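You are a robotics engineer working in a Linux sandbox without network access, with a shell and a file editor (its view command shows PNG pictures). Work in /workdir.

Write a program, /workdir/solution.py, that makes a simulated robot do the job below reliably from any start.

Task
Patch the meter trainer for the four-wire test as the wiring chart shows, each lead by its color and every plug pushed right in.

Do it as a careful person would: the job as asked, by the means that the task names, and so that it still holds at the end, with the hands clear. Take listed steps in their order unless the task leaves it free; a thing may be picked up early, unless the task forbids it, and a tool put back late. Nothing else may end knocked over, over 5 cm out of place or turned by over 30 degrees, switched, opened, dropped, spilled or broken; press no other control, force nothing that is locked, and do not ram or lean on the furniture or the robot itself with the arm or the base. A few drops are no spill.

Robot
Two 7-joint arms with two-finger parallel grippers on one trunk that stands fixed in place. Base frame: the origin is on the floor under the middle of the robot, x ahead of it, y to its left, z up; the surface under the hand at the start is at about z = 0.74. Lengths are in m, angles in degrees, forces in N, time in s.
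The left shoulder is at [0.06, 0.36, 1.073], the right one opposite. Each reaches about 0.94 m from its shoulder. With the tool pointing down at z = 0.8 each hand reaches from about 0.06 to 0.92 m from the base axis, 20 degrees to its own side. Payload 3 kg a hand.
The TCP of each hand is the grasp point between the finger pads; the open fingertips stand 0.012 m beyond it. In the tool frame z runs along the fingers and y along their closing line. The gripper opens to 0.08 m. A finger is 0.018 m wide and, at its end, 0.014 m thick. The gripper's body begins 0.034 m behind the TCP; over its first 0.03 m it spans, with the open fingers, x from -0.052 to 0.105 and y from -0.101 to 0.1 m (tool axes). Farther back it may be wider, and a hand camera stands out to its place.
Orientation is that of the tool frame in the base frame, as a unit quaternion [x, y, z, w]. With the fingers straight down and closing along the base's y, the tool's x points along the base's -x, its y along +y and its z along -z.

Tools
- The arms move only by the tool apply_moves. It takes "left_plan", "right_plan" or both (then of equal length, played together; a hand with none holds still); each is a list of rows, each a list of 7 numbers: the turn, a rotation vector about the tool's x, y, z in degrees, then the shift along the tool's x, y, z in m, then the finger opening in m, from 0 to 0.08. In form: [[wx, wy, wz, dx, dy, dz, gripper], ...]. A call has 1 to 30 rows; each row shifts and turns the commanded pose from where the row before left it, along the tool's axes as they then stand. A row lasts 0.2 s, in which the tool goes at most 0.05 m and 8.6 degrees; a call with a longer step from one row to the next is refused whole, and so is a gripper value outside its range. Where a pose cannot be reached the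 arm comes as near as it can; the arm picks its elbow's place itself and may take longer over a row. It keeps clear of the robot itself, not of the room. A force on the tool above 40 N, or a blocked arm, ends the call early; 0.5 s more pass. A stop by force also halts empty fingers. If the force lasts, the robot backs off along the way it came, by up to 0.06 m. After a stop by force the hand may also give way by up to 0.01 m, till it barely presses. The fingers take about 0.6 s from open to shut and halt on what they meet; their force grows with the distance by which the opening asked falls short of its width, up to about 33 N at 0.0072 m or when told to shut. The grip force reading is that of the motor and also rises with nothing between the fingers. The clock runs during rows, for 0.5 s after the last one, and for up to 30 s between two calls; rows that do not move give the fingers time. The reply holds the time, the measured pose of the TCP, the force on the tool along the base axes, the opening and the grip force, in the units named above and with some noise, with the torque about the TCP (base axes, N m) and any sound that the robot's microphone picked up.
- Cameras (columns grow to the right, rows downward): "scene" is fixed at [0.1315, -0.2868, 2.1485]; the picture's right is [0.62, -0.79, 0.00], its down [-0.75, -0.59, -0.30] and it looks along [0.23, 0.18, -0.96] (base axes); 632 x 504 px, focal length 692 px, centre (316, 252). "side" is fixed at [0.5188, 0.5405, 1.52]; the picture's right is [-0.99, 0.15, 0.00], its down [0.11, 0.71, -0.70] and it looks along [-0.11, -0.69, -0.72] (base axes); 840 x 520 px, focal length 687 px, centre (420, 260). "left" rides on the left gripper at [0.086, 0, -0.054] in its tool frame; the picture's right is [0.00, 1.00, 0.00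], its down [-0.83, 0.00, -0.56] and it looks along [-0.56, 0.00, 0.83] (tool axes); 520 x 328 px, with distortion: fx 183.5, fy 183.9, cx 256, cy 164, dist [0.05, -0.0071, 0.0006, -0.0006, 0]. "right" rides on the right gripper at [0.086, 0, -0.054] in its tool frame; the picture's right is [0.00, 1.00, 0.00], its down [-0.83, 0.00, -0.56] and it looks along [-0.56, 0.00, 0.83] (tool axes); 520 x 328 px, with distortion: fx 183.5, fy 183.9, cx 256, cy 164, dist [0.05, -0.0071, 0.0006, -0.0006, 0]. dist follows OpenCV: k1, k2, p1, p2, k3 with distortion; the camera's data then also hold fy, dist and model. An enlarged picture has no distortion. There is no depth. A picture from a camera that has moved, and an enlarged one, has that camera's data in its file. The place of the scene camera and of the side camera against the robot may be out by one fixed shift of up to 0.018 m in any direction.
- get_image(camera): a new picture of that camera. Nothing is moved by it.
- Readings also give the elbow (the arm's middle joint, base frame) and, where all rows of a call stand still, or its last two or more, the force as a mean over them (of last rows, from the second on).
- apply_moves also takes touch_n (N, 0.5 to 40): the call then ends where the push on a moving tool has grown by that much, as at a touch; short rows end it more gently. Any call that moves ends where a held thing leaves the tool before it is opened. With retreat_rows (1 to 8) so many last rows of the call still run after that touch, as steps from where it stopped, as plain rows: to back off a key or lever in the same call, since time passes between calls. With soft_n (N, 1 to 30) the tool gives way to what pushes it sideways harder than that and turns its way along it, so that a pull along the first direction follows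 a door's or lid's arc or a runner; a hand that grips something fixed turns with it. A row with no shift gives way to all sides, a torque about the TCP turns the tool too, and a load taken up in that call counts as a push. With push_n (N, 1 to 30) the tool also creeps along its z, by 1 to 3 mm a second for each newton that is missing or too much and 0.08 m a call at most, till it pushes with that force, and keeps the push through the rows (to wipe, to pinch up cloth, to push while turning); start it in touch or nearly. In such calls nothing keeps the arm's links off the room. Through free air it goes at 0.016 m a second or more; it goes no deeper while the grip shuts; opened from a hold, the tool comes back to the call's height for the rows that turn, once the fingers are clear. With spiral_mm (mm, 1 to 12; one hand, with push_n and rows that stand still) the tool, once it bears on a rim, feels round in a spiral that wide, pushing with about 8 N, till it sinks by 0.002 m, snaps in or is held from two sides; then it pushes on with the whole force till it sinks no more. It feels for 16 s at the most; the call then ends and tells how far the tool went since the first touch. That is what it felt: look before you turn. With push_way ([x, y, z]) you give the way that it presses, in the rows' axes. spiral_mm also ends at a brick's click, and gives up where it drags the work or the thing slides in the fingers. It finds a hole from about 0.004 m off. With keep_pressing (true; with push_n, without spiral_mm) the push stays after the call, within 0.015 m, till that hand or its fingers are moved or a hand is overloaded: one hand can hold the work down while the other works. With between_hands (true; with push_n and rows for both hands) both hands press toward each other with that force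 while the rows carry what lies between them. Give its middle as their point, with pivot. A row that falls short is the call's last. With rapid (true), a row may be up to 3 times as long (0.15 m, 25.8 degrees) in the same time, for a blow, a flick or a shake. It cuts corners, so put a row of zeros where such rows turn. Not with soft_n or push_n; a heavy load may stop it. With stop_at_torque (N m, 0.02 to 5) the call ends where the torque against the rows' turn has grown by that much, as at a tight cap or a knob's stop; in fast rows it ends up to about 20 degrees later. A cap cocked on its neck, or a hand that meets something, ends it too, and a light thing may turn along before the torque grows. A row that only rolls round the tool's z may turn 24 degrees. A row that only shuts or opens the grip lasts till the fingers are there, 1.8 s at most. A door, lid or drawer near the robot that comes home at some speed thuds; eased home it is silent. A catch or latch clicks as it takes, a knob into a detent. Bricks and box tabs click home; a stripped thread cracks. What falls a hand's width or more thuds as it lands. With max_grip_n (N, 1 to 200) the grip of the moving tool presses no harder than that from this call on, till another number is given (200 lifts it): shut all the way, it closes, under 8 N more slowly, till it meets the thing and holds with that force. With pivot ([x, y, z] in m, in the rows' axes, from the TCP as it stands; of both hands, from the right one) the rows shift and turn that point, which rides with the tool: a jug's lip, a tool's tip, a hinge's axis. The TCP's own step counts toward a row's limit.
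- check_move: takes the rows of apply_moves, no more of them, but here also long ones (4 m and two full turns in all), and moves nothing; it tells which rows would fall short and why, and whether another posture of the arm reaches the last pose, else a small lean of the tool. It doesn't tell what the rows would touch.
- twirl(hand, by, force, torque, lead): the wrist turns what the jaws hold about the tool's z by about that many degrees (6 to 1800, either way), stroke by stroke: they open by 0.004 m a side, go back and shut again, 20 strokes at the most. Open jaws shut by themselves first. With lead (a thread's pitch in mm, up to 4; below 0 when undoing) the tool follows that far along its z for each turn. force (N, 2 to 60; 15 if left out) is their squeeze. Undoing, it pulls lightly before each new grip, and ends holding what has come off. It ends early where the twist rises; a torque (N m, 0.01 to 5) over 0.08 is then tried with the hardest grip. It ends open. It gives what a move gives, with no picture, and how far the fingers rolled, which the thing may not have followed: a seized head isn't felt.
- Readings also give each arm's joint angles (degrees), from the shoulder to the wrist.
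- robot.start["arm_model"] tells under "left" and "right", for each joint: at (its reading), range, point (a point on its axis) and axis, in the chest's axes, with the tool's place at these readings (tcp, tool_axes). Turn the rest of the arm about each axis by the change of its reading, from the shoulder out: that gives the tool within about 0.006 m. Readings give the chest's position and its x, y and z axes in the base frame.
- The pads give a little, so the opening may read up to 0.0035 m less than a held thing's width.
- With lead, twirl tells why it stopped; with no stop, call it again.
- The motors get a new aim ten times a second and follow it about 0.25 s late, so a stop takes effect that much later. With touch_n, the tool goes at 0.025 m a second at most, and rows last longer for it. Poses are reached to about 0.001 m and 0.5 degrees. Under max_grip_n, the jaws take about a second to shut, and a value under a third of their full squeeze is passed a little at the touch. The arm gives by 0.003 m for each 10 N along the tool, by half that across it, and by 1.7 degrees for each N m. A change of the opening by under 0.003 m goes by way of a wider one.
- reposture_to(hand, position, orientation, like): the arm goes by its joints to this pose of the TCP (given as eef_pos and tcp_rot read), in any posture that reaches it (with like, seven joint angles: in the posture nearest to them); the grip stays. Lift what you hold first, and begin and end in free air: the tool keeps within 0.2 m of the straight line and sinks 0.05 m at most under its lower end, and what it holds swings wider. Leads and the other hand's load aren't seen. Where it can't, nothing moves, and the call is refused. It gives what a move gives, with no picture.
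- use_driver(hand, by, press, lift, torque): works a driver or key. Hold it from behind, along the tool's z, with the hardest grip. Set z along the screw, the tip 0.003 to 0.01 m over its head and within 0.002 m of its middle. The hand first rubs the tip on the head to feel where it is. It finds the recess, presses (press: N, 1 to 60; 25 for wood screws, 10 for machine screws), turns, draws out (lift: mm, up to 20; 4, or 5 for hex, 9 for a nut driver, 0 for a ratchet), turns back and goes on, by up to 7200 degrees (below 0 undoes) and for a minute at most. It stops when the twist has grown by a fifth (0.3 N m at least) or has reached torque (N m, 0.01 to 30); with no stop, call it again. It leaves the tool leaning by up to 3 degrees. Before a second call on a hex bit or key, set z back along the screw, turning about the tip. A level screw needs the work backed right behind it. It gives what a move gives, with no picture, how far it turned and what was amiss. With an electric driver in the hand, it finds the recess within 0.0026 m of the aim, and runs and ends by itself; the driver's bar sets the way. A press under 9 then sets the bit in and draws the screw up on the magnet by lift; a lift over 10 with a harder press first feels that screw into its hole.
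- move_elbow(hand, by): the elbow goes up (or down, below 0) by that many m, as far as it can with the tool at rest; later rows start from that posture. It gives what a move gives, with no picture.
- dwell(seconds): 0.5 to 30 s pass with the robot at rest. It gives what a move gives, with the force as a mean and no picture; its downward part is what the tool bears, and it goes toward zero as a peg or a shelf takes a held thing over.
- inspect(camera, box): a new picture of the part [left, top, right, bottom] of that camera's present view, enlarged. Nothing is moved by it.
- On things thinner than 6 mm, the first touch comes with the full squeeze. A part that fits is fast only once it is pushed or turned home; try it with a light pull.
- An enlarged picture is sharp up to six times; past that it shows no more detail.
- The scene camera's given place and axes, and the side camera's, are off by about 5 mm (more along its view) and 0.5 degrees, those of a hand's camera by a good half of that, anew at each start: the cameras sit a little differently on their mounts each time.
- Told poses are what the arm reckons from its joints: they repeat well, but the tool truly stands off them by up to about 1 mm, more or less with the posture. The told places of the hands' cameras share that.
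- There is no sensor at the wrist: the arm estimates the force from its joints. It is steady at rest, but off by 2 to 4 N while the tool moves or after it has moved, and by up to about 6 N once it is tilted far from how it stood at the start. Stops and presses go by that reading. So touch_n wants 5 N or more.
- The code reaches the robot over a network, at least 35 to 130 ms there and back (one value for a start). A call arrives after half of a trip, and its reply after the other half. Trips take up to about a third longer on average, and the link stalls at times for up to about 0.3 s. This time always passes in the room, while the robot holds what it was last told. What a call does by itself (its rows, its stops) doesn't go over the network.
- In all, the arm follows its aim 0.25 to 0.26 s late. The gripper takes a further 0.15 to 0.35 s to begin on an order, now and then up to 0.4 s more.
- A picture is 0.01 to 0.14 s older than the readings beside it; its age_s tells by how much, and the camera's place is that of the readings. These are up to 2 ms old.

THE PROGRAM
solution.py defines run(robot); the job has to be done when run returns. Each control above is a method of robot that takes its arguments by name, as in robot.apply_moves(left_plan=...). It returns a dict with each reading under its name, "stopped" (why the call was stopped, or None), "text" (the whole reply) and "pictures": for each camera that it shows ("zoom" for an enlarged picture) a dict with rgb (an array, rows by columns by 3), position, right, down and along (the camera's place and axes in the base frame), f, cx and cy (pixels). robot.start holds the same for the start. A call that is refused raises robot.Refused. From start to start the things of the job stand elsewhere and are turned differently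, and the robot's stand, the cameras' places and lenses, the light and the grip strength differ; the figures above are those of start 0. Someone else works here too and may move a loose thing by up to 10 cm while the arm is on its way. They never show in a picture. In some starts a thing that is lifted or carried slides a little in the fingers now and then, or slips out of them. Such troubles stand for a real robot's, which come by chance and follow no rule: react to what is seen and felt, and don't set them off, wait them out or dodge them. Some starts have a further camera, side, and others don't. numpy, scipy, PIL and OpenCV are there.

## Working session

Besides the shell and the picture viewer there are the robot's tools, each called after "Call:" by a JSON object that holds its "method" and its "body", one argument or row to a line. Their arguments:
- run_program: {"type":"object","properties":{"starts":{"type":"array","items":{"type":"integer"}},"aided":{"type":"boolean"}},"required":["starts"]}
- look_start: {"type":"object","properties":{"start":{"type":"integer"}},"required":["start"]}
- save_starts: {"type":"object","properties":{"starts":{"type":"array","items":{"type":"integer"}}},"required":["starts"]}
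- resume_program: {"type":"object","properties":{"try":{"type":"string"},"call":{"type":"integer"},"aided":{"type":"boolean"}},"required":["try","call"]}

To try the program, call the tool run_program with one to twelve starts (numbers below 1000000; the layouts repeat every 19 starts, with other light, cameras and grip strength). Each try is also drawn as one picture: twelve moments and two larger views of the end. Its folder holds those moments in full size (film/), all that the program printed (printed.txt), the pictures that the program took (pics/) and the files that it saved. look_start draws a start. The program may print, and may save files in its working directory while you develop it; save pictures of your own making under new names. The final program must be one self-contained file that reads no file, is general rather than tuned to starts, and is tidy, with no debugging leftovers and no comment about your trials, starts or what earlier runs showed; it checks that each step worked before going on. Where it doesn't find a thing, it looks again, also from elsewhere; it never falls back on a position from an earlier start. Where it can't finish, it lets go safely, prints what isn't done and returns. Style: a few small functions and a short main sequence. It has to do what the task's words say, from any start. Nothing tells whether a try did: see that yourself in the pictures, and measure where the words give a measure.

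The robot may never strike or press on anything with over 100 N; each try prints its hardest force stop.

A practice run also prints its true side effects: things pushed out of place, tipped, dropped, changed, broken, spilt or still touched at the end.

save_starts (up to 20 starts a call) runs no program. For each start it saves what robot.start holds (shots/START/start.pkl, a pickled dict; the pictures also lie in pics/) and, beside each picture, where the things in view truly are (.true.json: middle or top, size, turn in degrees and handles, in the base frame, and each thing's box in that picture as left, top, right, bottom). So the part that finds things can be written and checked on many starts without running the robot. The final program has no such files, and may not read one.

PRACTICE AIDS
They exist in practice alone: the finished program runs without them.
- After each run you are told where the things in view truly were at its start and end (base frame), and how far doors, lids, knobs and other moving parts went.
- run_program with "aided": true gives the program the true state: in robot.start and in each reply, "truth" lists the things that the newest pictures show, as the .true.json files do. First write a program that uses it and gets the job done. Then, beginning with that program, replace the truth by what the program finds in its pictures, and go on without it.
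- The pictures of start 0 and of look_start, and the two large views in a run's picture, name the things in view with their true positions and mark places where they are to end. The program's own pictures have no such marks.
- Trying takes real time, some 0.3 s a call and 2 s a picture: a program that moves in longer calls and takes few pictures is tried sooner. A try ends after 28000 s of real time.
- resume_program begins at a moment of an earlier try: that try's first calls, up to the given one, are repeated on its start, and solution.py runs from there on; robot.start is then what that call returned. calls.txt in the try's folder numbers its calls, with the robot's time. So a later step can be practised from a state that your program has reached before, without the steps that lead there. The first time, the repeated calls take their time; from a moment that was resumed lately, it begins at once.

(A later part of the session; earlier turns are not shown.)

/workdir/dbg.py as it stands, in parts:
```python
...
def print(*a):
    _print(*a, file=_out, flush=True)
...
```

```bash
cd /workdir && cat build.sh && wc -l core.py rig.py main.py dbg.py solution.py && cat core.py
```

```text
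#!/bin/bash
cd /workdir; cat core.py rig.py dbg.py main.py > solution.py; python3 -c "import solution"
  321 core.py
   83 rig.py
  458 main.py
   40 dbg.py
  902 solution.py
 1804 total
"""Patch the meter trainer for the four-wire test, plug by plug, guided by the hand cameras."""
import functools
import itertools

import cv2
import numpy as np
from numpy.linalg import inv
from scipy.optimize import least_squares
from scipy.spatial.transform import Rotation as Rot

# The panel's jacks from left to right: distance from the first one, and the ring's colour.
JACKS = {
    "SUPPLY GND": (0.0, "green"), "SUPPLY -": (0.0430, "black"), "SUPPLY +": (0.0853, "red"),
    "AMMETER A": (0.1427, "red"), "AMMETER COM": (0.1858, "black"),
    "RESISTOR I+": (0.2491, "red"), "RESISTOR I-": (0.2934, "black"),
    "RESISTOR S+": (0.3375, "red"), "RESISTOR S-": (0.3815, "black"),
    "VOLTMETER V": (0.4440, "red"), "VOLTMETER COM": (0.4870, "black"),
}
CHART = {
    "black": ("SUPPLY -", "RESISTOR I-"),
    "red": ("SUPPLY +", "AMMETER A"),
    "yellow": ("AMMETER COM", "RESISTOR I+"),
    "blue": ("RESISTOR S+", "VOLTMETER V"),
    "green": ("RESISTOR S-", "VOLTMETER COM"),
}
HANDS = {"left": 1, "right": -1}
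TABLE_Z, JACK_HEIGHT, RING_RADIUS, RIM_RADIUS = 0.74, 0.0395, 0.0095, 0.0025
PLUG_HALF, PLUG_FRONT, PLUG_REAR, PIN_TIP = 0.006, 0.013, -0.017, 0.027
TILT = 30
SEAT_SPREAD = np.array([0.003, 0.003, 0.005, 1e-4, 1e-4, 0.005])


# ---------------------------------------------------------------- geometry

def frame(x=0.0, y=0.0, z=0.0, yaw=0.0, pitch=0.0):
    """A pose whose x axis heads `yaw` degrees to the left and `pitch` degrees up."""
    pose = np.eye(4)
    pose[:3, :3] = Rot.from_euler("ZY", [yaw, -pitch], degrees=True).as_matrix()
    pose[:3, 3] = x, y, z
    return pose


def tool(x=0.0, y=0.0, z=0.0, tilt=0.0):
    """A tool pose with the fingers down and `tilt` degrees forward, and the camera behind them."""
    return frame(x, y, z, pitch=tilt) @ np.diag([-1.0, 1, -1, 1])


def up(pose, height):
    return frame(z=height) @ pose


def place(pose, points):
    return np.asarray(points) @ pose[:3, :3].T + pose[:3, 3]


def heading(pose):
    return np.degrees(np.arctan2(pose[1, 0], pose[0, 0]))


def box(xs, ys, zs):
    return np.array(list(itertools.product(xs, ys, zs)))


def ring(radius, count=32):
    a = np.linspace(0, 2 * np.pi, count, endpoint=False)
    return radius * np.stack([0 * a, np.cos(a), np.sin(a)], 1)


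def rounded_body(r=0.003):
    corners = box((PLUG_REAR + r, PLUG_FRONT - r), (r - PLUG_HALF, PLUG_HALF - r), (r - PLUG_HALF, PLUG_HALF - r))
    ways = box(*[(0, 1, 2)] * 3)[1:]
    ways = ways / np.linalg.norm(ways, axis=1, keepdims=True)
    return np.vstack([c + r * ways * np.sign(c) for c in corners])


BODY = rounded_body()
SLEEVE = np.vstack([ring(0.0046, 12) + [PLUG_REAR, 0, 0], ring(0.0028, 12) + [-0.027, 0, 0]])
PAD = np.array([(-8.4, 0, -5.7), (-8.4, 7.8, -5.7), (9, 0, -5.7), (9, 9, -5.7), (9, 0, 9), (9, 8.7, 9), (8.3, 0, 10.8),
                (8.3, 7.5, 10.8), (6.5, 0, 11.5), (6.5, 7.5, 11.5), (-8.4, 0, 9), (-5.9, 0, 11.5)]) / 1000


# ---------------------------------------------------------------- pictures

class View:
    """A hand camera's picture; `seat` is how far the camera truly sits from its told place."""

    def __init__(self, pic, seat=np.zeros(6)):
        self.pic, self.rgb = pic, pic["rgb"].astype(np.float32)
        self.told = np.eye(4)
        self.told[:3] = np.column_stack([pic[k] for k in ("right", "down", "along", "position")])
        self.tint = functools.cache(self.tint)
        self.reseat(seat)

    def reseat(self, seat):
        self.at = place(self.told, seat[:3])
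        self.axes = self.told[:3, :3] @ Rot.from_rotvec(seat[3:]).as_matrix()
        return self

    def pixels(self, points):
        pic, c = self.pic, (points - self.at) @ self.axes
        x, y = np.moveaxis(c[..., :2] / np.maximum(c[..., 2:], 1e-3), -1, 0)
        k1, k2, p1, p2 = pic.get("dist", np.zeros(4))[:4]
        r = np.minimum(x * x + y * y, 4.0)
        k = 1 + k1 * r + k2 * r * r
        u = x * k + 2 * p1 * x * y + p2 * (r + 2 * x * x)
        v = y * k + 2 * p2 * x * y + p1 * (r + 2 * y * y)
        return np.stack([pic["cx"] + pic["f"] * u, pic["cy"] + pic.get("fy", pic["f"]) * v], -1) - 0.5

    def tint(self, colour):
        """How much each pixel is of that colour, from 0 to 1."""
        r, g, b = np.moveaxis(self.rgb + 6, -1, 0)
        top = self.rgb.max(2) + 6
        ratio, low, high = {
            "red": lambda: (r / np.maximum(g, b), 1.45, 2.2),
            "yellow": lambda: (np.minimum(r, g) / b, 1.4, 2.4),
            "green": lambda: (g / np.maximum(r, b), 1.0, 1.6),
            "blue": lambda: (b / np.maximum(r, g), 1.0, 1.4),
            "black": lambda: (-np.maximum(top, 2.5 * (top - self.rgb.min(2))) / np.percentile(top, 65), -0.8, -0.42),
        }[colour]()
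        return np.clip((ratio - low) / (high - low), 0, 1.7 if colour == "black" else 1).astype(np.float32)

    def erase(self, colour, points):
        """Blank the tint within the outline of the points."""
        cv2.fillConvexPoly(self.tint(colour), cv2.convexHull(np.rint(self.pixels(points)).astype(np.int32)), 0)


def sample(image, pixels):
    """The image at a 2-d array of pixels; NaN outside of it."""
    return cv2.remap(image, np.clip(pixels, -9, 9999).astype(np.float32), None, cv2.INTER_LINEAR,
                     borderValue=(np.nan,) * 3)


def outline(pixels, count):
    """Evenly spread points on the convex outline of some pixels, and the outward normals there."""
    hull = cv2.convexHull(pixels.astype(np.float32))[:, 0].astype(float)
    side = np.roll(hull, -1, 0) - hull
    length = np.linalg.norm(side, axis=1)
    ends = np.cumsum(length)
    s = (np.arange(count) + 0.5) / count * ends[-1]
    i = np.searchsorted(ends, s)
    way = side[i] / length[i, None]
    return hull[i] + way * (s - ends[i] + length[i])[:, None], way[:, ::-1] * [1, -1]


def edges(tint, pixels, reach, count):
    """Where the tint drops near the outline of the pixels: outward normals, and distances along them."""
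    on, normal = outline(pixels, count)
    steps = np.arange(-reach - 2, reach + 2.1, 0.5)
    line = on[:, None] + steps[:, None] * normal[:, None]
    profile = sum(sample(tint, line + k * normal[:, None, ::-1] * [1, -1]) for k in (-1, 0, 1)) / 3
    drop = np.nan_to_num(profile[:, :-6] - profile[:, 6:])
    best = 1 + np.argmax((drop * (1 - 0.5 * (steps[3:-3] / (reach + 1)) ** 2))[:, 1:-1], 1)
    window = np.take_along_axis(drop, np.clip(best[:, None] + np.arange(-3, 4), 0, drop.shape[1] - 1), 1)
    weight = np.maximum(window - 0.5 * window[:, 3:4], 0) + 1e-9
    offset = steps[best + 3] + 0.5 * weight @ np.arange(-3, 4) / weight.sum(1)
    clear = window[:, 3] > 0.2
    return normal[clear], (np.sum(on * normal, 1) + offset)[clear]


def fit_outlines(parts, guess, spread, reaches, count=48):
    """Fit x so that the convex parts(x), pairs of a tint and pixels, lie on the edges of their tints.

    Returns x and the share of the outlines that lies on an edge.
    """
    x = guess = np.array(guess, float)
    spread = np.array(spread, float)

    def misses(x):
        return np.concatenate([(pixels @ normal.T).max(0) - far for (_, pixels), (normal, far) in zip(parts(x), found)])

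    def residuals(x):
        miss = misses(x)
        return np.r_[miss / (1 + (miss / max(0.8, reach / 4)) ** 2) ** 0.4, (x - guess) / spread]

    for reach in reaches:
        found = [edges(tint, pixels, reach, count) for tint, pixels in parts(x)]
        x = least_squares(residuals, x, x_scale=spread, max_nfev=20).x
    return x, np.sum(np.abs(misses(x)) < 1.3) / (count * len(found))


def plan_view(views, colour, grid):
    """The tint at each point of a grid, as a mean over the views that show it."""
    seen = np.array([sample(view.tint(colour), view.pixels(grid)) for view in views])
    return np.nansum(seen, 0) / np.maximum(np.isfinite(seen).sum(0), 1)


def grid_of(pose, xs, ys, cell):
    x, y = np.meshgrid(np.arange(*xs, cell), np.arange(*ys, cell), indexing="ij")
    return place(pose, np.stack([x, y, 0 * x], -1))


def match(pattern, yaws, cell):
    """For each cell, the best score of a turned pattern of (map, x, y, weight) and the yaw that gives it."""
    best, best_yaw = -np.inf, 0
    for yaw in yaws:
        shifts = np.rint(place(frame(yaw=yaw), [(x, y, 0) for _, x, y, _ in pattern])[:, :2] / cell).astype(int)
        score = sum(weight * np.roll(plan, -shift, (0, 1)) for (plan, _, _, weight), shift in zip(pattern, shifts))
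        best, best_yaw = np.maximum(best, score), np.where(score > best, yaw, best_yaw)
    return best, best_yaw


def seat_camera(pic, mount, opening):
    """How far the camera sits from its told place, from where it shows the two finger pads."""
    view = View(pic)
    dark = view.tint("black")
    pads = [place(view.told @ mount, (PAD + [0, opening / 2, 0]) * [1, side, 1]) for side in (1, -1)]

    def parts(seat):
        return [(dark, view.reseat(seat).pixels(pad)) for pad in pads]

    guesses = [(0, y, z, 0, 0, 0) for y in (-0.003, 0.003) for z in (-0.004, 0.004)]
    return max((fit_outlines(parts, g, SEAT_SPREAD, (20, 10, 5, 3)) for g in guesses), key=lambda fit: fit[1])


def spot_panel(views, cell=0.0025):
    """The rough pose of the panel: its origin at the first jack, x into it. Also how well the rings match."""
    grid = grid_of(frame(z=TABLE_Z + JACK_HEIGHT), (0.3, 1.1), (-0.9, 0.9), cell)
    plans = {c: cv2.blur(plan_view(views, c, grid), (3, 3)) for c in ("red", "black", "green")}
    pattern = [(plans[c], 0, -s + dy, w / len(JACKS)) for s, c in JACKS.values()
               for dy, w in ((0, 1), (0.02, -0.5), (-0.02, -0.5))]
    score, yaws = match(pattern, np.arange(-40, 40.1, 1), cell)
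    best = np.unravel_index(score.argmax(), score.shape)
    return frame(*grid[best], yaws[best]), score[best]


def fit_panel(views, panel, spread, reaches):
    """The pose of the panel, fitted to the rings that the views show."""
    rings = []
    for view in views:
        tints = {c: view.tint(c) for c in ("red", "black", "green")}
        for s, colour in JACKS.values():
            points = ring(RING_RADIUS) - [0, s, 0]
            if np.isfinite(sample(tints[colour], view.pixels(place(panel, points))[None])).mean() > 0.4:
                rings.append((view, tints[colour], points))
    if not rings:
        return panel, 0.0
    middle = np.mean([points.mean(0) for _, _, points in rings], 0)

    def pose(x):
        return panel @ frame(*middle) @ frame(*x) @ frame(*-middle)

    def parts(x):
        moved = pose(x)
        return [(tint, view.pixels(place(moved, points))) for view, tint, points in rings]

    x, share = fit_outlines(parts, np.zeros(4), spread, reaches, 24)
    return pose(x), share


def spot_jack(view, jack, cell=0.0002):
    """The pose of an empty jack, from its bright metal rim near where it is expected; None if that isn't seen."""
    grid = grid_of(jack @ frame(pitch=90), (-0.009, 0.009), (-0.009, 0.009), cell)
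    patch = np.nan_to_num(sample(view.rgb.min(2), view.pixels(grid)))
    radius = cell * np.hypot(*np.mgrid[-18:19, -18:19])
    rim = np.exp(-((radius - RIM_RADIUS) / 0.0004) ** 2).astype(np.float32)
    score = cv2.matchTemplate(patch, rim, cv2.TM_CCOEFF_NORMED)
    best = np.unravel_index(score.argmax(), score.shape)
    return frame(*grid[best[0] + 18, best[1] + 18], heading(jack)), score[best]


def spot_plugs(views, colour, patch, xs, ys, cell):
    """Scores and rough poses of what looks like a loose plug of that colour on a patch of table, the best first."""
    rim = round(0.05 / cell)
    grid = grid_of(patch, *np.add([xs, ys], [-0.05, 0.05]), cell)
    plan = np.clip(2.5 * plan_view(views, colour, grid + [0, 0, 0.002]) - 0.85, 0, 1)
    near = cv2.dilate(plan, np.ones((2 * round(0.003 / cell) + 1,) * 2))
    body = [(plan, x, y, 1 / 18) for x in np.linspace(-0.015, 0.011, 6) for y in (-0.004, 0, 0.004)]
    flanks = [(plan, x, y, -1 / 18) for x in np.linspace(-0.014, 0.010, 6) for y in (-0.011, 0.011)]
    front = [(plan, 0.018, 0, -0.1)] + [(near, x, 0, -0.12) for x in (0.023, 0.029, 0.036)]
    tail = [(plan, -0.022, 0, 0.1)] + [(near, x, 0, 0.07) for x in (-0.032, -0.04, -0.048)]
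    waist = [(plan, x, y, -0.05) for x in (-0.027, -0.034, -0.042) for y in (-0.005, 0.005)]
    score, yaws = match(body + flanks + front + tail + waist, range(-180, 180, 10), cell)
    grid, score, yaws = (a[rim:-rim, rim:-rim] for a in (grid, score, yaws))
    found = []
    while score.max() > 0.55 and len(found) < 5:
        best = np.unravel_index(score.argmax(), score.shape)
        found.append((score[best], frame(*grid[best], heading(patch) + yaws[best])))
        for along in np.arange(-0.03, 0.021, 0.005):
            score[np.linalg.norm(grid - place(found[-1][1], (along, 0, 0)), axis=2) < 0.009] = 0
    return found


def clutter(views, grid, colours=CHART):
    """How much each point of the grid is taken up by leads of these colours."""
    return np.clip(2.5 * np.max([plan_view(views, c, grid) for c in colours], 0) - 0.85, 0, 1)


def spot_room(views, colours, table, y, cell=0.002):
    """How crowded the freest spot for a plug near y is, and its pose, facing the panel."""
    grid = grid_of(table, (-0.26, -0.01), (-0.68, 0.12), cell)
    taken = cv2.GaussianBlur(clutter(views, grid, colours).astype(np.float32), (0, 0), 0.022 / cell)
    xs, ys, _ = np.moveaxis(place(inv(table), grid), -1, 0)
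    cost = taken + 3 * (ys - y) ** 2 + 4 * (xs + 0.1) ** 2 + (np.abs(xs + 0.135) > 0.065) + (np.abs(ys + 0.3) > 0.33)
    return cost.min(), frame(*grid[np.unravel_index(cost.argmin(), cost.shape)], heading(table))


def spot_cable(view, colour, table, near, cell=0.001):
    """The pose of a stretch of that cable close to `near` that the fingers can take on its own; None if there is none."""
    grid = grid_of(frame(*near, heading(table)), (-0.12, 0.12), (-0.12, 0.12), cell)
    own, any_lead = clutter([view], grid, [colour]), clutter([view], grid)
    line = [(own, x, 0, 1 / 7) for x in np.linspace(-0.012, 0.012, 7)]
    room = [(any_lead, x, side * y, -1 / 15) for x in (-0.009, 0, 0.009) for side in (1, -1)
            for y in np.linspace(0.006, 0.026, 6)]
    score, yaws = match(line + room, range(-90, 90, 10), cell)
    depth = -place(inv(table), grid)[..., 0]
    score[(depth < 0.055 + 0.08 * np.abs(np.sin(np.radians(yaws)))) | (depth > 0.3)] = 0
    far = np.linalg.norm(grid - near, axis=2)
    best = np.unravel_index(np.where((score > 0.3) & (far < 0.09), score - 10 * far, -9).argmax(), far.shape)
    print("cable", round(float(score[best]), 2), round(far[best], 3), yaws[best])  # DBG
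    return frame(*grid[best], heading(table) + yaws[best]) if score[best] > 0.3 and far[best] < 0.09 else None


def fit_plug(view, colour, plug, spread, reaches, shapes=(BODY, SLEEVE)):
    """The pose of a plug, fitted to its outline; spread is for x, y, z, yaw and pitch."""
    tint = view.tint(colour)

    def parts(x):
        return [(tint, view.pixels(place(plug @ frame(*x), shape))) for shape in shapes]

    x, share = fit_outlines(parts, np.zeros(5), spread, reaches)
    return plug @ frame(*x), share
```

```bash
cd /workdir && cat rig.py && cat dbg.py
```

```text
# ---------------------------------------------------------------- the arms

class Arm:
    """One arm with its gripper and camera."""

    def __init__(self, robot, hand):
        self.robot, self.hand, self.side = robot, hand, HANDS[hand]
        self.reading = robot.start
        self.aim, self.opening = self.pose(), 0.08
        self.mount = inv(View(robot.start["pictures"][hand]).told) @ self.aim
        self.seat = np.zeros(6)

    def read(self, name):
        return self.reading[f"{self.hand}_{name}"]

    def pose(self):
        pose = frame(*self.read("eef_pos"))
        pose[:3, :3] = Rot.from_quat(self.read("tcp_rot")).as_matrix()
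        return pose

    def rows(self, goals, steps):
        """Rows that lead in straight lines through the goals, with one step length for all or one for each."""
        rows, start = [], self.aim
        for goal, step in zip(goals, np.broadcast_to(steps, len(goals))):
            turn = Rot.from_matrix(start[:3, :3].T @ goal[:3, :3]).as_rotvec(degrees=True)
            shift = start[:3, :3].T @ (goal[:3, 3] - start[:3, 3])
            count = int(max(np.linalg.norm(shift) / step, np.linalg.norm(turn) / (175 * step))) + 1
            for i in range(count):
                along = Rot.from_rotvec(-turn * i / count, degrees=True).apply(shift / count)
                rows.append([*map(float, turn / count), *map(float, along), self.opening])
            start = goal
        return rows

    def play(self, rows, **options):
        self.reading = self.robot.apply_moves(**{self.hand + "_plan": rows}, **options)
        self.aim = self.pose()
        return not self.reading["stopped"]

    def move(self, *goals, step=0.049, **options):
        """Go through the goals; tells whether the last one was reached."""
        rows = self.rows(goals, step)
        done = all(self.play(rows[i:i + 30], **options) for i in range(0, len(rows), 30))
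        off = inv(goals[-1]) @ self.aim
        return done and np.linalg.norm(off[:3, 3]) < 0.01 and Rot.from_matrix(off[:3, :3]).magnitude() < np.radians(3)

    def reaches(self, *goals):
        return "fall short" not in self.robot.check_move(**{self.hand + "_plan": self.rows(goals, 10)})["text"]

    def straighten(self):
        """Bring the elbow back on top, high over the table."""
        goal = tool(0.45, 0.3 * self.side, 1.0)
        self.move(up(self.aim, max(0, 0.95 - self.aim[2, 3])), goal)
        try:
            self.reading = self.robot.reposture_to(hand=self.hand, position=goal[:3, 3].tolist(), orientation=[0, 1, 0, 0],
                                                   like=self.robot.start[self.hand + "_joint angles"])
        except self.robot.Refused:
            return False
        self.aim = self.pose()
        return True

    def grip(self, opening, **options):
        self.opening = opening
        return self.play([[0, 0, 0, 0, 0, 0, opening]] * 2, **options)

    def look(self, points=None):
        """A new view, enlarged to take in just the points if some are given."""
        if points is None:
            return View(self.robot.get_image(camera=self.hand)["pictures"][self.hand], self.seat)
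        view = View(self.robot.start["pictures"][self.hand])
        view.told = self.pose() @ inv(self.mount)
        size = view.rgb.shape[1::-1]
        pixels = view.reseat(self.seat).pixels(points)
        low = np.clip(pixels.min(0), 0, np.subtract(size, 40))
        high = np.clip(pixels.max(0), low + 40, size)
        reply = self.robot.inspect(camera=self.hand, box=[int(v) for v in (*low, *high)])
        return View(reply["pictures"]["zoom"], self.seat)

    def calibrate(self):
        view = self.look(place(self.pose(), box((-0.016, 0.016), (-0.06, 0.06), (-0.012, 0.018))))
        self.seat, share = seat_camera(view.pic, self.mount, self.read("width"))
        return share


# ---- debugging aids (not part of the final program)
import pickle as _pk, time as _time
LOG = []
_out = open('dbg.txt', 'w') if __name__ != 'solution' and __name__ != '__main__' else None
_print = print
def print(*a):
    _print(*a, file=_out, flush=True)
def fmt(T):
    p = np.degrees(np.arcsin(np.clip(T[2, 0], -1, 1)))
    return "(%.4f %.4f %.4f y%.1f p%.1f)" % (*T[:3, 3], heading(T), p)
class Spy:
    def __init__(self, robot):
        self._r = robot; self.start = robot.start; self.Refused = robot.Refused; self.truth = []; self.n = 0
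    def __getattr__(self, name):
        f = getattr(self._r, name)
        def call(**k):
            r = f(**k); self.n += 1
            if r.get("truth"):
                t = r["truth"]; self.truth = t["things"] if isinstance(t, dict) else t
            if name in ("get_image", "inspect"):
                LOG.append((self.n, k, next(iter(r["pictures"].values())), r.get("truth")))
            elif name == "check_move":
                "fall short" in r["text"] and print("   #%d check: %s" % (self.n, r["text"][:300].replace("\n", " | ")))
            else:
                h = k.get("hand") or ("left" if "left_plan" in k else "right")
                extra = [l for l in r["text"].split("\n") if not l.startswith(("left", "right", "chest", "time"))]
                opts = {a: b for a, b in k.items() if "plan" not in a and a != "push_way"}
                print("   #%d t%.0f %s %s %s F%s w%s J%s %s %s" % (self.n, r["time"], name[:5], h[0], r[h + "_eef_pos"], r[h + "_contact_force"], r[h + "_width"],
                      np.round(r[h + "_joint angles"]).astype(int).tolist(), opts or "", " | ".join(extra)[:260]))
            return r
        return call
    def true_plug(self, colour, near):
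        T = [t for t in self.truth if t["name"] == colour + " banana plug"]
        if not T: return None
        t = min(T, key=lambda t: np.linalg.norm(np.array(t["centre"]) - near))
        return t["centre"], (t["yaw"] + 270) % 360 - 180, t["tilt"]
def save_log():
    _pk.dump(LOG, open("log.pkl", "wb"))
```

```bash
cd /workdir && cat main.py
```

```text
# ---------------------------------------------------------------- where the arms go

GRIP = tool(-0.007, 0, 0.0133, TILT)
LIFT = frame(-0.02, 0, 0.035)
STANDBY, SEATED = frame(-PIN_TIP - 0.02, 0, -0.016), frame(-PLUG_FRONT)
HANG = 0.425
PROUD, LOOSE = 0.0009, 0.0015
COLOUR_OF = {name: colour for colour, names in CHART.items() for name in names}


def jack_of(panel, name):
    return panel @ frame(y=-JACKS[name][0])


def table_of(panel):
    """The panel's pose, lowered to the axis of a plug that lies on the table."""
    return panel @ frame(z=PLUG_HALF - JACK_HEIGHT)


def hover(panel, point):
    """The tool pose from which the camera looks straight down on a point."""
    return frame(*point, heading(panel)) @ tool(0.045, 0, 0.16, -10)


def rise(arm, height=0.92):
    if arm.aim[2, 3] < height - 0.01:
        arm.move(up(arm.aim, height - arm.aim[2, 3]))


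def parked(arm):
    return arm.aim[1, 3] * arm.side > 0.53


def park(arm):
    if not parked(arm):
        rise(arm)
        arm.move(tool(0.45, 0.55 * arm.side, 1.0))


def strain(arm, path):
    """How ill an arm suits a path: folded up tight near the table, stretched out far, or parked."""
    xs, ys, zs = np.array(path)[:, :3, 3].T
    spans = np.hypot(xs - 0.06, ys - 0.36 * arm.side)
    cramped, stretched = np.max(0.58 - spans[zs < 0.85], initial=0), np.max(spans - 0.75, initial=0)
    return cramped + stretched + 0.03 * parked(arm) if stretched < 0.2 else np.inf


def call_up(arms, *path):
    """An arm that can go along the path, with the other one out of its way; None if neither can."""
    for arm in sorted((arm for arm in arms if strain(arm, path) < np.inf), key=lambda arm: strain(arm, path)):
        park(arms[arm is arms[0]])
        if arm.reaches(*path) or arm.straighten() and arm.reaches(*path):
            return arm
    return None


def aloft(panel, below, height):
    """A plug's pose at that height over the table, nosed down where the arm would otherwise fold too far."""
    x, y = below[:2, 3]
    return frame(x, y, TABLE_Z + height, heading(panel), np.interp(x, (0.45, 0.65), (-30, 0)))


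def carry_path(panel, start, jack, room):
    """Tool poses that take a plug from its start to just in front of the jack, each with the step length to it.

    Given a free spot, the whole lead is first lifted clear of the others and its far plug is laid there.
    """
    if room is None:
        stops = [(start, 0.11, 0.035), (jack @ frame(-0.1), 0.11, 0.035)]
    else:
        drop = room @ frame(0.09)
        stops = [(start, 0.15, 0.035), (start, HANG - 0.06, 0.03), (start, HANG + 0.06, 0.008),
                 (drop, HANG + 0.06, 0.01), (drop, HANG - 0.005, 0.01), (room @ frame(-0.03), HANG - 0.1, 0.015),
                 (jack @ frame(-0.14), 0.16, 0.03)]
    path = [(start, 0.015), *((aloft(panel, below, height), step) for below, height, step in stops),
            (jack @ frame(-0.06, 0, 0.02), 0.035), (jack @ STANDBY, 0.02)]
    return [(plug @ GRIP, step) for plug, step in path]


def carry(arm, panel, start, name, room, whole):
    """Take the held plug to the named jack and put it in, or else lay it on the free spot."""
    jack = jack_of(panel, name)
    poses, steps = zip(*carry_path(panel, start, jack, room if whole else None))
    whole and print("room", fmt(room))  # DBG
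    if arm.move(*poses, step=steps) and insert(arm, COLOUR_OF[name], jack):
        let_go(arm)
        return True
    put_down(arm, room)
    return False


# ---------------------------------------------------------------- choosing the next plug

def look_at_jacks(arms, panel, jack, width):
    """A close view, from above and in front, of the panel to that width on either side of the jack."""
    pose = hover(panel, place(jack, (-0.08, 0, 0)))
    arm = call_up(arms, pose) or arms[0]
    rise(arm)
    arm.move(pose)
    return arm.look(place(jack, box((-0.05, 0.02), (-width, width), (0,))))


def find_panel(arms):
    """Calibrate the hand cameras and find the panel; None if it is not seen."""
    for x, y, z in ((0.43, 0.22, 0.97), (0.5, 0.18, 1.0), (0.38, 0.3, 1.02)):
        views = []
        for arm in arms:
            arm.move(tool(x, y * arm.side, z, 20))
            arm.calibrate()
            views.append(arm.look())
        panel, score = spot_panel(views)
        panel, share = fit_panel(views, panel, [0.01, 0.01, 1e-5, 2], (3, 2))
        print("panel", fmt(panel), round(float(score), 2), round(share, 2))  # DBG
        if score > 0.2 and share > 0.4:
            views = [look_at_jacks(arms, panel, panel @ frame(y=y), 0.12) for y in (-0.09, -0.39)]
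            panel, share = fit_panel(views, panel, [0.005, 0.005, 1e-5, 1], (20, 10, 5, 3))
            print("panel", fmt(panel), round(share, 2))  # DBG
            if share > 0.5:
                return panel
    return None


def survey(arms, panel, shift):
    """Two enlarged views that take in the table in front of the panel."""
    arm = min(arms, key=lambda a: a.aim[1, 3] * a.side)
    table = table_of(panel)
    park(arms[arm is arms[0]])
    rise(arm)
    arm.move(table @ tool(-0.13, 0.06 * arm.side - 0.25 + shift, 0.3, -22))
    return [arm.look(place(table, box((-0.32, 0), ys, (0,)))) for ys in ((0.18, -0.3), (-0.26, -0.74))]


def failures_at(failures, plug):
    return sum(np.linalg.norm((plug - other)[:3, 3]) < 0.012 for other in failures)


def loose_plugs(views, panel, colours, filled, failures):
    """Colours and rough poses of the plugs that are not in yet: those clearly seen, or else the likeliest."""
    found = []
    for colour in colours:
        for view, name in itertools.product(views, filled.intersection(CHART[colour])):
            view.erase(colour, place(jack_of(panel, name), box((-0.04, 0), (-0.008, 0.008), (-0.007, 0.007))))
        seen = spot_plugs(views, colour, table_of(panel), (-0.32, -0.015), (-0.72, 0.16), 0.0015)
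        seen = [(score - 0.08 * failures_at(failures, plug), colour, plug) for score, plug in seen]
        found += sorted(seen, key=lambda c: -c[0])[:len(set(CHART[colour]) - filled)]
    print("loose", " ".join("%s%.2f@%.0f/%.0f/%.0f" % (c[:3], s, *(-100 * (inv(panel) @ p)[1::-1, 3]), heading(p)) for s, c, p in found))  # DBG
    best = max((score for score, _, _ in found), default=0)
    return [(colour, plug) for score, colour, plug in found if score >= min(1.0, best)]


def choose(panel, plugs, filled, failures):
    """The colour and pose of the plug that begins the order of leads which buries the fewest plugs."""
    def trouble(plug, jacks):
        x, y = (inv(panel) @ plug)[:2, 3]
        buried = sum(np.interp(-x, (0.05, 0.08, 0.22), (4, 2, 0.5)) * np.exp(-((y + JACKS[name][0]) / 0.028) ** 2) for name in jacks)
        return buried + 3 * failures_at(failures, plug) + abs(heading(inv(panel) @ plug)) / 60

    def blocked(plug):
        return 6 * sum(other is not plug and (np.abs(inv(plug) @ other)[:2, 3] < (0.035, 0.028)).all() for _, other in plugs)

    def plan(order):
        jacks, total, picks = set(filled), 0, []
        for colour in order:
            costs = [(trouble(plug, jacks) + (0 if picks else blocked(plug)), plug) for c, plug in plugs if c == colour]
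            cost, plug = min(costs, key=lambda c: c[0])
            total += cost + 0.2 * sum(c for c, _ in costs)
            picks.append((colour, plug))
            jacks.update(CHART[colour])
        return total, picks[0]

    return min(map(plan, itertools.permutations(sorted({colour for colour, _ in plugs}))), key=lambda p: p[0])[1]


def assign(views, panel, colour, filled):
    """The jack for the next plug of that lead, and a free spot near the jack that is filled last."""
    names = [name for name in CHART[colour] if name not in filled]
    others = [c for c in CHART if c != colour or len(names) == 1]
    middle = np.mean([JACKS[name][0] for name in CHART[colour]])
    rooms = [spot_room(views, others, table_of(panel), -middle - 0.08 * np.sign(JACKS[name][0] - middle)) for name in names]
    room = min(rooms, key=lambda room: room[0])[1]
    return max(names, key=lambda name: abs(JACKS[name][0] + (inv(panel) @ room)[1, 3])), room


# ---------------------------------------------------------------- handling a plug

def measure(view, colour, rough):
    """The exact pose of the plug that lies near the rough one; None if there is no plug."""
    spots = [plug for _, plug in spot_plugs([view], colour, rough, (-0.02, 0.02), (-0.02, 0.02), 0.001)[:2]]
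    guesses = [plug @ frame(shift, yaw=turn) for plug in (*spots, rough)
               for shift, turn in ((0, 0), (-0.006, 0), (0.006, 0), (-0.007, 180))]
    plug, share = max((fit_plug(view, colour, guess, [0.005, 0.005, 0.001, 10, 2], (8, 5, 3, 3)) for guess in guesses),
                      key=lambda fit: fit[1])
    print("plug", colour, fmt(plug), round(share, 2), SPY.true_plug(colour, plug[:3, 3]))  # DBG
    return plug if share > 0.42 else None


def squared_up(panel, plug):
    """The plug's pose, turned no further from the panel's axis than leaves room for the hand."""
    local = inv(panel) @ plug
    limit = np.degrees(np.arcsin(np.clip((-local[0, 3] - 0.01) / 0.12, 0, 1)))
    return table_of(panel) @ frame(*local[:2, 3], 0, np.clip(heading(local), -limit, limit))


def landing(view, plug, cell=0.001):
    """A sideways shift to where the shut fingers come down clear of cables, and whether any lies right by the plug."""
    grid = grid_of(plug @ frame(z=0.012), (-0.029, 0.007), (-0.07, 0.07), cell)
    y = place(inv(plug), grid)[..., 1]
    taken = clutter([view], grid) * (np.abs(y) > 0.01)
    shift = min(np.arange(-0.045, 0.046, 0.005), key=lambda dy: taken[np.abs(y - dy) < 0.018].mean() + 1.5 * abs(dy))
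    print("landing [%d/%d]" % (round(1000 * shift), 100 * taken[np.abs(y) < 0.016].mean()))  # DBG
    return frame(y=shift), taken[np.abs(y) < 0.016].mean() > 0.015


def pick(arm, plug, opening, shift, crowded):
    """Come down shut beside the plug, brush across to it, and grip it; tells whether it is held."""
    arm.opening = 0.0
    grasp, beside = plug @ GRIP, plug @ shift @ GRIP
    if not arm.move(up(beside, 0.13), up(beside, 0.045)):
        return False
    if not arm.move(up(beside, 0.013), up(grasp, 0.013), step=0.008, touch_n=10):
        return False
    arm.grip(opening)
    arm.move(grasp, step=0.004, touch_n=8)
    if arm.aim[2, 3] < grasp[2, 3] + 0.002:
        arm.grip(0.0)
        if 0.009 < arm.read("width") < (0.0128 if crowded else 0.016):
            return True
    arm.grip(opening)
    return False


def push_in(arm, jack, hold):
    """Push the held plug along the jack's axis; tells whether it snapped home or got all but that far."""
    arm.move(jack @ SEATED @ frame(0.008) @ hold, step=0.004, touch_n=22)
    print("depth", round(1000 * ((inv(jack) @ arm.aim @ inv(hold))[0, 3] + PIN_TIP), 1))  # DBG
    if "snap" in arm.reading["text"]:
        return True
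    arm.play([[0] * 7] * 2, push_n=25, spiral_mm=4, push_way=hold[0, :3].tolist())
    plug = arm.aim @ inv(hold)
    print("depth", round(1000 * ((inv(jack) @ arm.aim @ inv(hold))[0, 3] + PIN_TIP), 1))  # DBG
    if "snap" not in arm.reading["text"]:
        return (inv(jack @ SEATED) @ plug)[0, 3] > -0.003
    arm.move(plug @ frame(0.006) @ hold, step=0.004, touch_n=22)
    return True


def sight(arm, colour, jack):
    """The jack's pose, and the tool's pose on the held plug, which may have tipped; None if the plug is not seen."""
    view = arm.look(place(jack, box((0,), (-0.04, 0.04), (-0.05, 0.02))))
    tcp = view.told @ arm.mount
    fits = [fit_plug(view, colour, tcp @ inv(GRIP) @ frame(pitch=pitch), [0.001, 0.0005, 0.001, 1, 2], (10, 5, 3), [BODY])
            for pitch in (0, 7, 14)]
    held, share = max(fits, key=lambda fit: fit[1])
    seen, score = spot_jack(view, jack)
    print("held", fmt(inv(tcp @ inv(GRIP)) @ held), round(share, 2), "prior", fmt(tcp @ inv(GRIP)), SPY.true_plug(colour, held[:3, 3]), "jack", fmt(inv(jack) @ seen), round(float(score), 2))  # DBG
    hold = inv(held) @ tcp if share > 0.42 else GRIP
    return seen if score > 0.6 else jack, hold if arm.read("width") > 0.008 and share > 0.2 else None


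def insert(arm, colour, jack):
    """Line the held plug up with the jack by sight and push it in; tells whether it went in."""
    for _ in range(2):
        target, hold = sight(arm, colour, jack)
        tipped = np.inf if hold is None else TILT - np.degrees(np.arcsin(hold[0, 2]))
        if tipped > 14 or not arm.move(target @ frame(-PIN_TIP - 0.005) @ hold, step=0.005, touch_n=12):
            return False
        if tipped > 5:
            # Held like this the hand would meet the panel's top, so the jack turns the plug back in the fingers.
            entry, righted = target @ frame(0.004 - PIN_TIP), frame(-0.007, pitch=tipped - 4) @ frame(0.007) @ hold
            arm.move(entry @ hold, entry @ righted, step=0.005, touch_n=22)
            hold = righted
        if push_in(arm, target, hold):
            return True
        arm.move(arm.aim @ inv(hold) @ frame(-0.015) @ hold, jack @ STANDBY @ GRIP, step=0.02)
    return False


def let_go(arm):
    arm.grip(0.022)
    arm.move(arm.aim @ frame(z=-0.04))
    rise(arm)


def put_down(arm, room):
    """Lay whatever the hand still holds on the free spot, and go clear of it."""
    if arm.read("width") > 0.002:
        arm.move(arm.aim @ frame(z=-0.06), up(room @ GRIP, 0.12), up(room @ frame(0.02) @ GRIP, 0.04), step=0.035)
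        arm.move(up(room @ GRIP, 0.003), step=0.008, touch_n=8)
    let_go(arm)
    arm.straighten()


def draw_out(arms, panel, colour, plug, room, length):
    """Take the cable behind a plug that cannot be gripped, and lay the plug on the free spot."""
    table = table_of(panel)
    near = place(plug, (-length, 0, -0.003))
    arm = call_up(arms, hover(panel, near))
    if arm is None:
        return
    arm.move(hover(panel, near))
    cable = spot_cable(arm.look(near + box((-0.09, 0.09), (-0.11, 0.11), (0,))), colour, table, near)
    if cable is None:
        return
    way = (plug - cable)[:2, 3]
    length, lead = np.linalg.norm(way), frame(*cable[:3, 3], np.degrees(np.arctan2(way[1], way[0])))
    turn = heading(inv(panel) @ lead)
    goal = room @ frame(0, 0, -0.003, turn - np.clip(turn, -100, 100)) @ frame(-length)
    grasp = inv(lead) @ cable @ tool(z=0.0098)
    lift = [lead @ frame(length * (1 - np.cos(a)), 0, length * np.sin(a) + 0.02) @ grasp for a in (0.3, 0.8)]
    across = [pose @ frame(length / 2, 0, length + 0.06) @ grasp for pose in (lead, goal @ frame(0.03))]
    lay = [goal @ frame(length * (1 - np.cos(a)) + 0.03, 0, length * np.sin(a)) @ grasp for a in (0.8, 0.3)] + [up(goal @ grasp, 0.004)]
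    start = lead @ grasp
    print("draw", fmt(cable), "->", fmt(goal), round(length, 3))  # DBG
    arm = call_up(arms, up(start, 0.12), start, *lift, *across, *lay)
    if arm is None:
        return
    arm.opening = 0.0
    arm.move(up(start, 0.12), up(start, 0.012))
    arm.grip(0.02)
    arm.move(start, step=0.003, touch_n=10)
    arm.grip(0.0)
    if arm.read("width") > 0.0015:
        arm.move(*lift, *across, *lay, step=0.025)
    arm.grip(0.022)
    rise(arm)


def plug_in(arms, panel, rough, name, room, whole):
    """Pick up the plug that lies near `rough` and put it into the named jack; tells whether it went in."""
    jack, plug, above = jack_of(panel, name), squared_up(panel, rough), hover(panel, rough[:3, 3])
    path = [pose for pose, _ in carry_path(panel, plug @ LIFT, jack, room if whole else None)]
    arm = call_up(arms, above, up(plug @ GRIP, 0.13), plug @ GRIP, *path, jack @ SEATED @ GRIP)
    if arm is None or not arm.move(above):
        return False
    view = arm.look(place(rough, box((-0.075, 0.04), (-0.065, 0.065), (0.012,))))
    lying = measure(view, COLOUR_OF[name], rough)
    if lying is None:
        return False
    plug = squared_up(panel, lying)
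    askew = abs(heading(inv(plug) @ lying))
    if askew > 35:
        return False
    if not pick(arm, plug, 0.02 + 0.04 * np.sin(np.radians(askew)), *landing(view, plug)):
        let_go(arm)
        return False
    return carry(arm, panel, plug @ LIFT, name, room, whole)


def standoff(arms, panel, name):
    """How far the plug in the named jack stands out from its seat; None if there is no plug of the right colour."""
    view = look_at_jacks(arms, panel, jack_of(panel, name), 0.075)
    seat = jack_of(fit_panel([view], panel, [0.002, 0.002, 1e-5, 0.01], (10, 5, 3))[0], name) @ SEATED
    fits = [fit_plug(view, COLOUR_OF[name], seat @ frame(-out), [0.003, 0.0005, 0.0003, 1, 1], (6, 3, 2)) for out in (0, 0.005, 0.01)]
    plug, share = max(fits, key=lambda fit: fit[1])
    print("seat", name, fmt(inv(seat) @ plug), round(share, 2), "ref", fmt(inv(jack_of(panel, name)) @ seat), SPY.true_plug(COLOUR_OF[name], seat[:3, 3]))  # DBG
    return -(inv(seat) @ plug)[0, 3] if share > 0.3 else None


def grip_in_jack(arms, plug, *onward):
    """Grip a plug that sits in a jack, with an arm that can also go onward; None if there is no such arm."""
    grasp = plug @ frame(-0.001) @ GRIP
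    approach = up(grasp, 0.12), grasp @ frame(z=-0.04)
    arm = call_up(arms, *approach, grasp, *onward)
    if arm is not None:
        arm.opening = 0.022
        arm.move(*approach)
        arm.move(grasp, step=0.008, touch_n=8)
        arm.grip(0.0)
    return arm


def lay_anew(arms, panel, name, room):
    """Unplug a lead by its one plugged end, lay its far plug on the free spot, and plug it in again."""
    jack = jack_of(panel, name)
    start = jack @ frame(-0.05)
    print("relay")  # DBG
    arm = grip_in_jack(arms, jack @ SEATED, *(pose for pose, _ in carry_path(panel, start, jack, room)))
    if arm is not None:
        if arm.read("width") > 0.008 and arm.move(start @ GRIP, step=0.006):
            carry(arm, panel, start, name, room, True)
        else:
            let_go(arm)


def check(arms, panel, name):
    """The standoff of the plug in the named jack, after pushing it home if need be; None if there is no such plug."""
    jack, out = jack_of(panel, name), standoff(arms, panel, name)
    for _ in range(2):
        arm = out is not None and out > PROUD and grip_in_jack(arms, jack @ SEATED @ frame(-out))
        if arm:
            push_in(arm, jack, GRIP)
            let_go(arm)
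            out = standoff(arms, panel, name)
    return out


# ---------------------------------------------------------------- the job

def attempt(arms, panel, filled, failures, setbacks):
    """Work on the next loose plug, finishing a lead before beginning another; tells whether that filled a jack."""
    views = survey(arms, panel, (0, 0.06, -0.06)[setbacks % 3])
    unfinished = [colour for colour, names in CHART.items() if not filled.issuperset(names)]
    begun = [colour for colour in unfinished if filled.intersection(CHART[colour])]
    if begun and setbacks == 3:
        [name] = filled.intersection(CHART[begun[0]])
        print("-----", setbacks, begun[0], name, fmt(panel), 99)  # DBG
        lay_anew(arms, panel, name, assign(views, panel, begun[0], filled)[1])
        if check(arms, panel, name) is None:
            filled.remove(name)
        return False
    plugs = loose_plugs(views, panel, begun if begun and setbacks < 6 else unfinished, filled, failures)
    if not plugs:
        return False
    colour, plug = choose(panel, plugs, filled, failures)
    name, room = assign(views, panel, colour, filled)
    tries = failures_at(failures, plug)
    print("-----", setbacks, colour, name, fmt(plug), tries)  # DBG
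    if tries % 2:
        draw_out(arms, panel, colour, plug, room, 0.06 + 0.04 * (tries // 2 % 3))
    elif plug_in(arms, panel, plug, name, room, colour not in begun) and check(arms, panel, name) is not None:
        filled.add(name)
        print("DONE", name)  # DBG
        return True
    failures.append(plug)
    return False


def patch(arms, panel):
    """Fill the jacks, and look them all over whenever the work seems done or stuck; returns those that are right."""
    filled, failures = set(), []
    for _ in range(4):
        setbacks = 0
        for _ in range(30):
            if len(filled) < len(COLOUR_OF) and setbacks < 8:
                setbacks = 0 if attempt(arms, panel, filled, failures, setbacks) else setbacks + 1
        print("CHECK")  # DBG
        gaps = {name: check(arms, panel, name) for name in JACKS if name in COLOUR_OF}
        filled = {name for name, gap in gaps.items() if gap is not None}
        right = {name for name in filled if gaps[name] < LOOSE}
        if len(right) == len(COLOUR_OF):
            break
    return right


def run(robot):
    global SPY  # DBG
    SPY = robot = Spy(robot)  # DBG
    arms = [Arm(robot, hand) for hand in HANDS]
    panel = find_panel(arms)
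    done = set() if panel is None else patch(arms, panel)
    for arm in arms:
        park(arm)
    for name in sorted(set(COLOUR_OF) - done):
        print(f"Not done: no {COLOUR_OF[name]} plug is right in {name}.")
    print("END", len(done))  # DBG
    save_log()  # DBG
```

```bash
cd /workdir && ls && ls runs | tail -20 && ls shots | head -3 && python3 - <<'E'
import json,glob
f=sorted(glob.glob('shots/100/*/*.true.json')+glob.glob('shots/100/*.true.json'))
print(f)
d=json.load(open(f[0]))
t=d['things'] if isinstance(d,dict) else d
if isinstance(d,dict): print({k:v for k,v in d.items() if k!='things'})
for x in t: print(x)
E
```

```text
build.sh
core.py
dbg.py
dig.py
lib0.py
main.py
mont.py
odd.sh
pics
pr.sh
rig.py
runs
seats.py
shots
show.py
solution.py
start0
tmp
vis.py
020_start38
020_start48
021_start48
022_start48
023_start48
024_start57
024_start58
024_start61
024_start63
024_start66
024_start73
028_start117
028_start121
028_start127
028_start141
028_start144
028_start147
028_start156
028_start157
029_start121
0
1
10
['shots/100/pics/000_left.true.json', 'shots/100/pics/000_right.true.json', 'shots/100/pics/000_scene.true.json', 'shots/100/pics/000_side.true.json']
{'time_s': 0.0}
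{'name': 'black patch lead', 'centre': [0.436, -0.049, 0.742], 'corners': [[0.357, -0.057, 0.742], [0.376, -0.1, 0.742], [0.538, -0.037, 0.746], [0.514, 0.018, 0.746]], 'top_z': 0.746, 'box': [127, -3, 175, 27]}
{'name': 'black banana plug', 'centre': [0.537, 0.028, 0.746], 'size': [0.012, 0.012, 0.054], 'yaw': -66.0, 'tilt': 90, 'foot_top_z': [0.74, 0.752], 'box': [173, 7, 194, 44]}
{'name': 'black banana plug', 'centre': [0.561, -0.027, 0.746], 'size': [0.012, 0.012, 0.054], 'yaw': -66.0, 'tilt': 90, 'foot_top_z': [0.74, 0.752], 'box': [145, 25, 168, 59]}
{'name': 'red patch lead', 'centre': [0.403, -0.261, 0.742], 'corners': [[0.324, -0.263, 0.742], [0.34, -0.308, 0.742], [0.506, -0.258, 0.746], [0.487, -0.201, 0.746]], 'top_z': 0.746}
{'name': 'red banana plug', 'centre': [0.511, -0.193, 0.746], 'size': [0.012, 0.012, 0.054], 'yaw': -71.0, 'tilt': 90, 'foot_top_z': [0.74, 0.752], 'box': [30, -7, 59, 23]}
{'name': 'red banana plug', 'centre': [0.53, -0.249, 0.746], 'size': [0.012, 0.012, 0.054], 'yaw': -71.0, 'tilt': 90, 'foot_top_z': [0.74, 0.752], 'box': [-5, -5, 32, 36]}
{'name': 'yellow patch lead', 'centre': [0.408, 0.074, 0.742], 'corners': [[0.331, 0.06, 0.742], [0.353, 0.018, 0.742], [0.509, 0.094, 0.746], [0.481, 0.147, 0.746]], 'top_z': 0.746}
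{'name': 'yellow banana plug', 'centre': [0.503, 0.159, 0.746], 'size': [0.012, 0.012, 0.054], 'yaw': -62.0, 'tilt': 90, 'foot_top_z': [0.74, 0.752], 'box': [254, -1, 266, 21]}
{'name': 'yellow banana plug', 'centre': [0.532, 0.106, 0.746], 'size': [0.012, 0.012, 0.054], 'yaw': -62.0, 'tilt': 90, 'foot_top_z': [0.74, 0.752], 'box': [218, 4, 237, 40]}
{'name': 'blue patch lead', 'centre': [0.477, -0.374, 0.742], 'corners': [[0.399, -0.363, 0.742], [0.552, -0.444, 0.746], [0.579, -0.39, 0.746], [0.419, -0.32, 0.742]], 'top_z': 0.746}
{'name': 'blue banana plug', 'centre': [0.601, -0.401, 0.746], 'size': [0.012, 0.012, 0.054], 'yaw': -116.0, 'tilt': 90, 'foot_top_z': [0.74, 0.752]}
{'name': 'blue banana plug', 'centre': [0.575, -0.455, 0.746], 'size': [0.012, 0.012, 0.054], 'yaw': -116.0, 'tilt': 90, 'foot_top_z': [0.74, 0.752]}
{'name': 'green patch lead', 'centre': [0.494, -0.124, 0.742], 'corners': [[0.417, -0.106, 0.742], [0.42, -0.153, 0.742], [0.594, -0.147, 0.746], [0.591, -0.087, 0.746]], 'top_z': 0.746, 'box': [61, -6, 131, 62]}
{'name': 'green banana plug', 'centre': [0.616, -0.085, 0.746], 'size': [0.012, 0.012, 0.054], 'yaw': -86.0, 'tilt': 90, 'foot_top_z': [0.74, 0.752], 'box': [128, 60, 143, 90]}
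{'name': 'green banana plug', 'centre': [0.619, -0.145, 0.746], 'size': [0.012, 0.012, 0.054], 'yaw': -86.0, 'tilt': 90, 'foot_top_z': [0.74, 0.752], 'box': [96, 61, 114, 91]}
{'name': 'wiring chart', 'centre': [0.944, -0.087, 0.921], 'size': [0.42, 0.193, 0.361], 'yaw': -79.0, 'tilt': 0, 'foot_top_z': [0.74, 1.101], 'box': [12, 173, 251, 329]}
```

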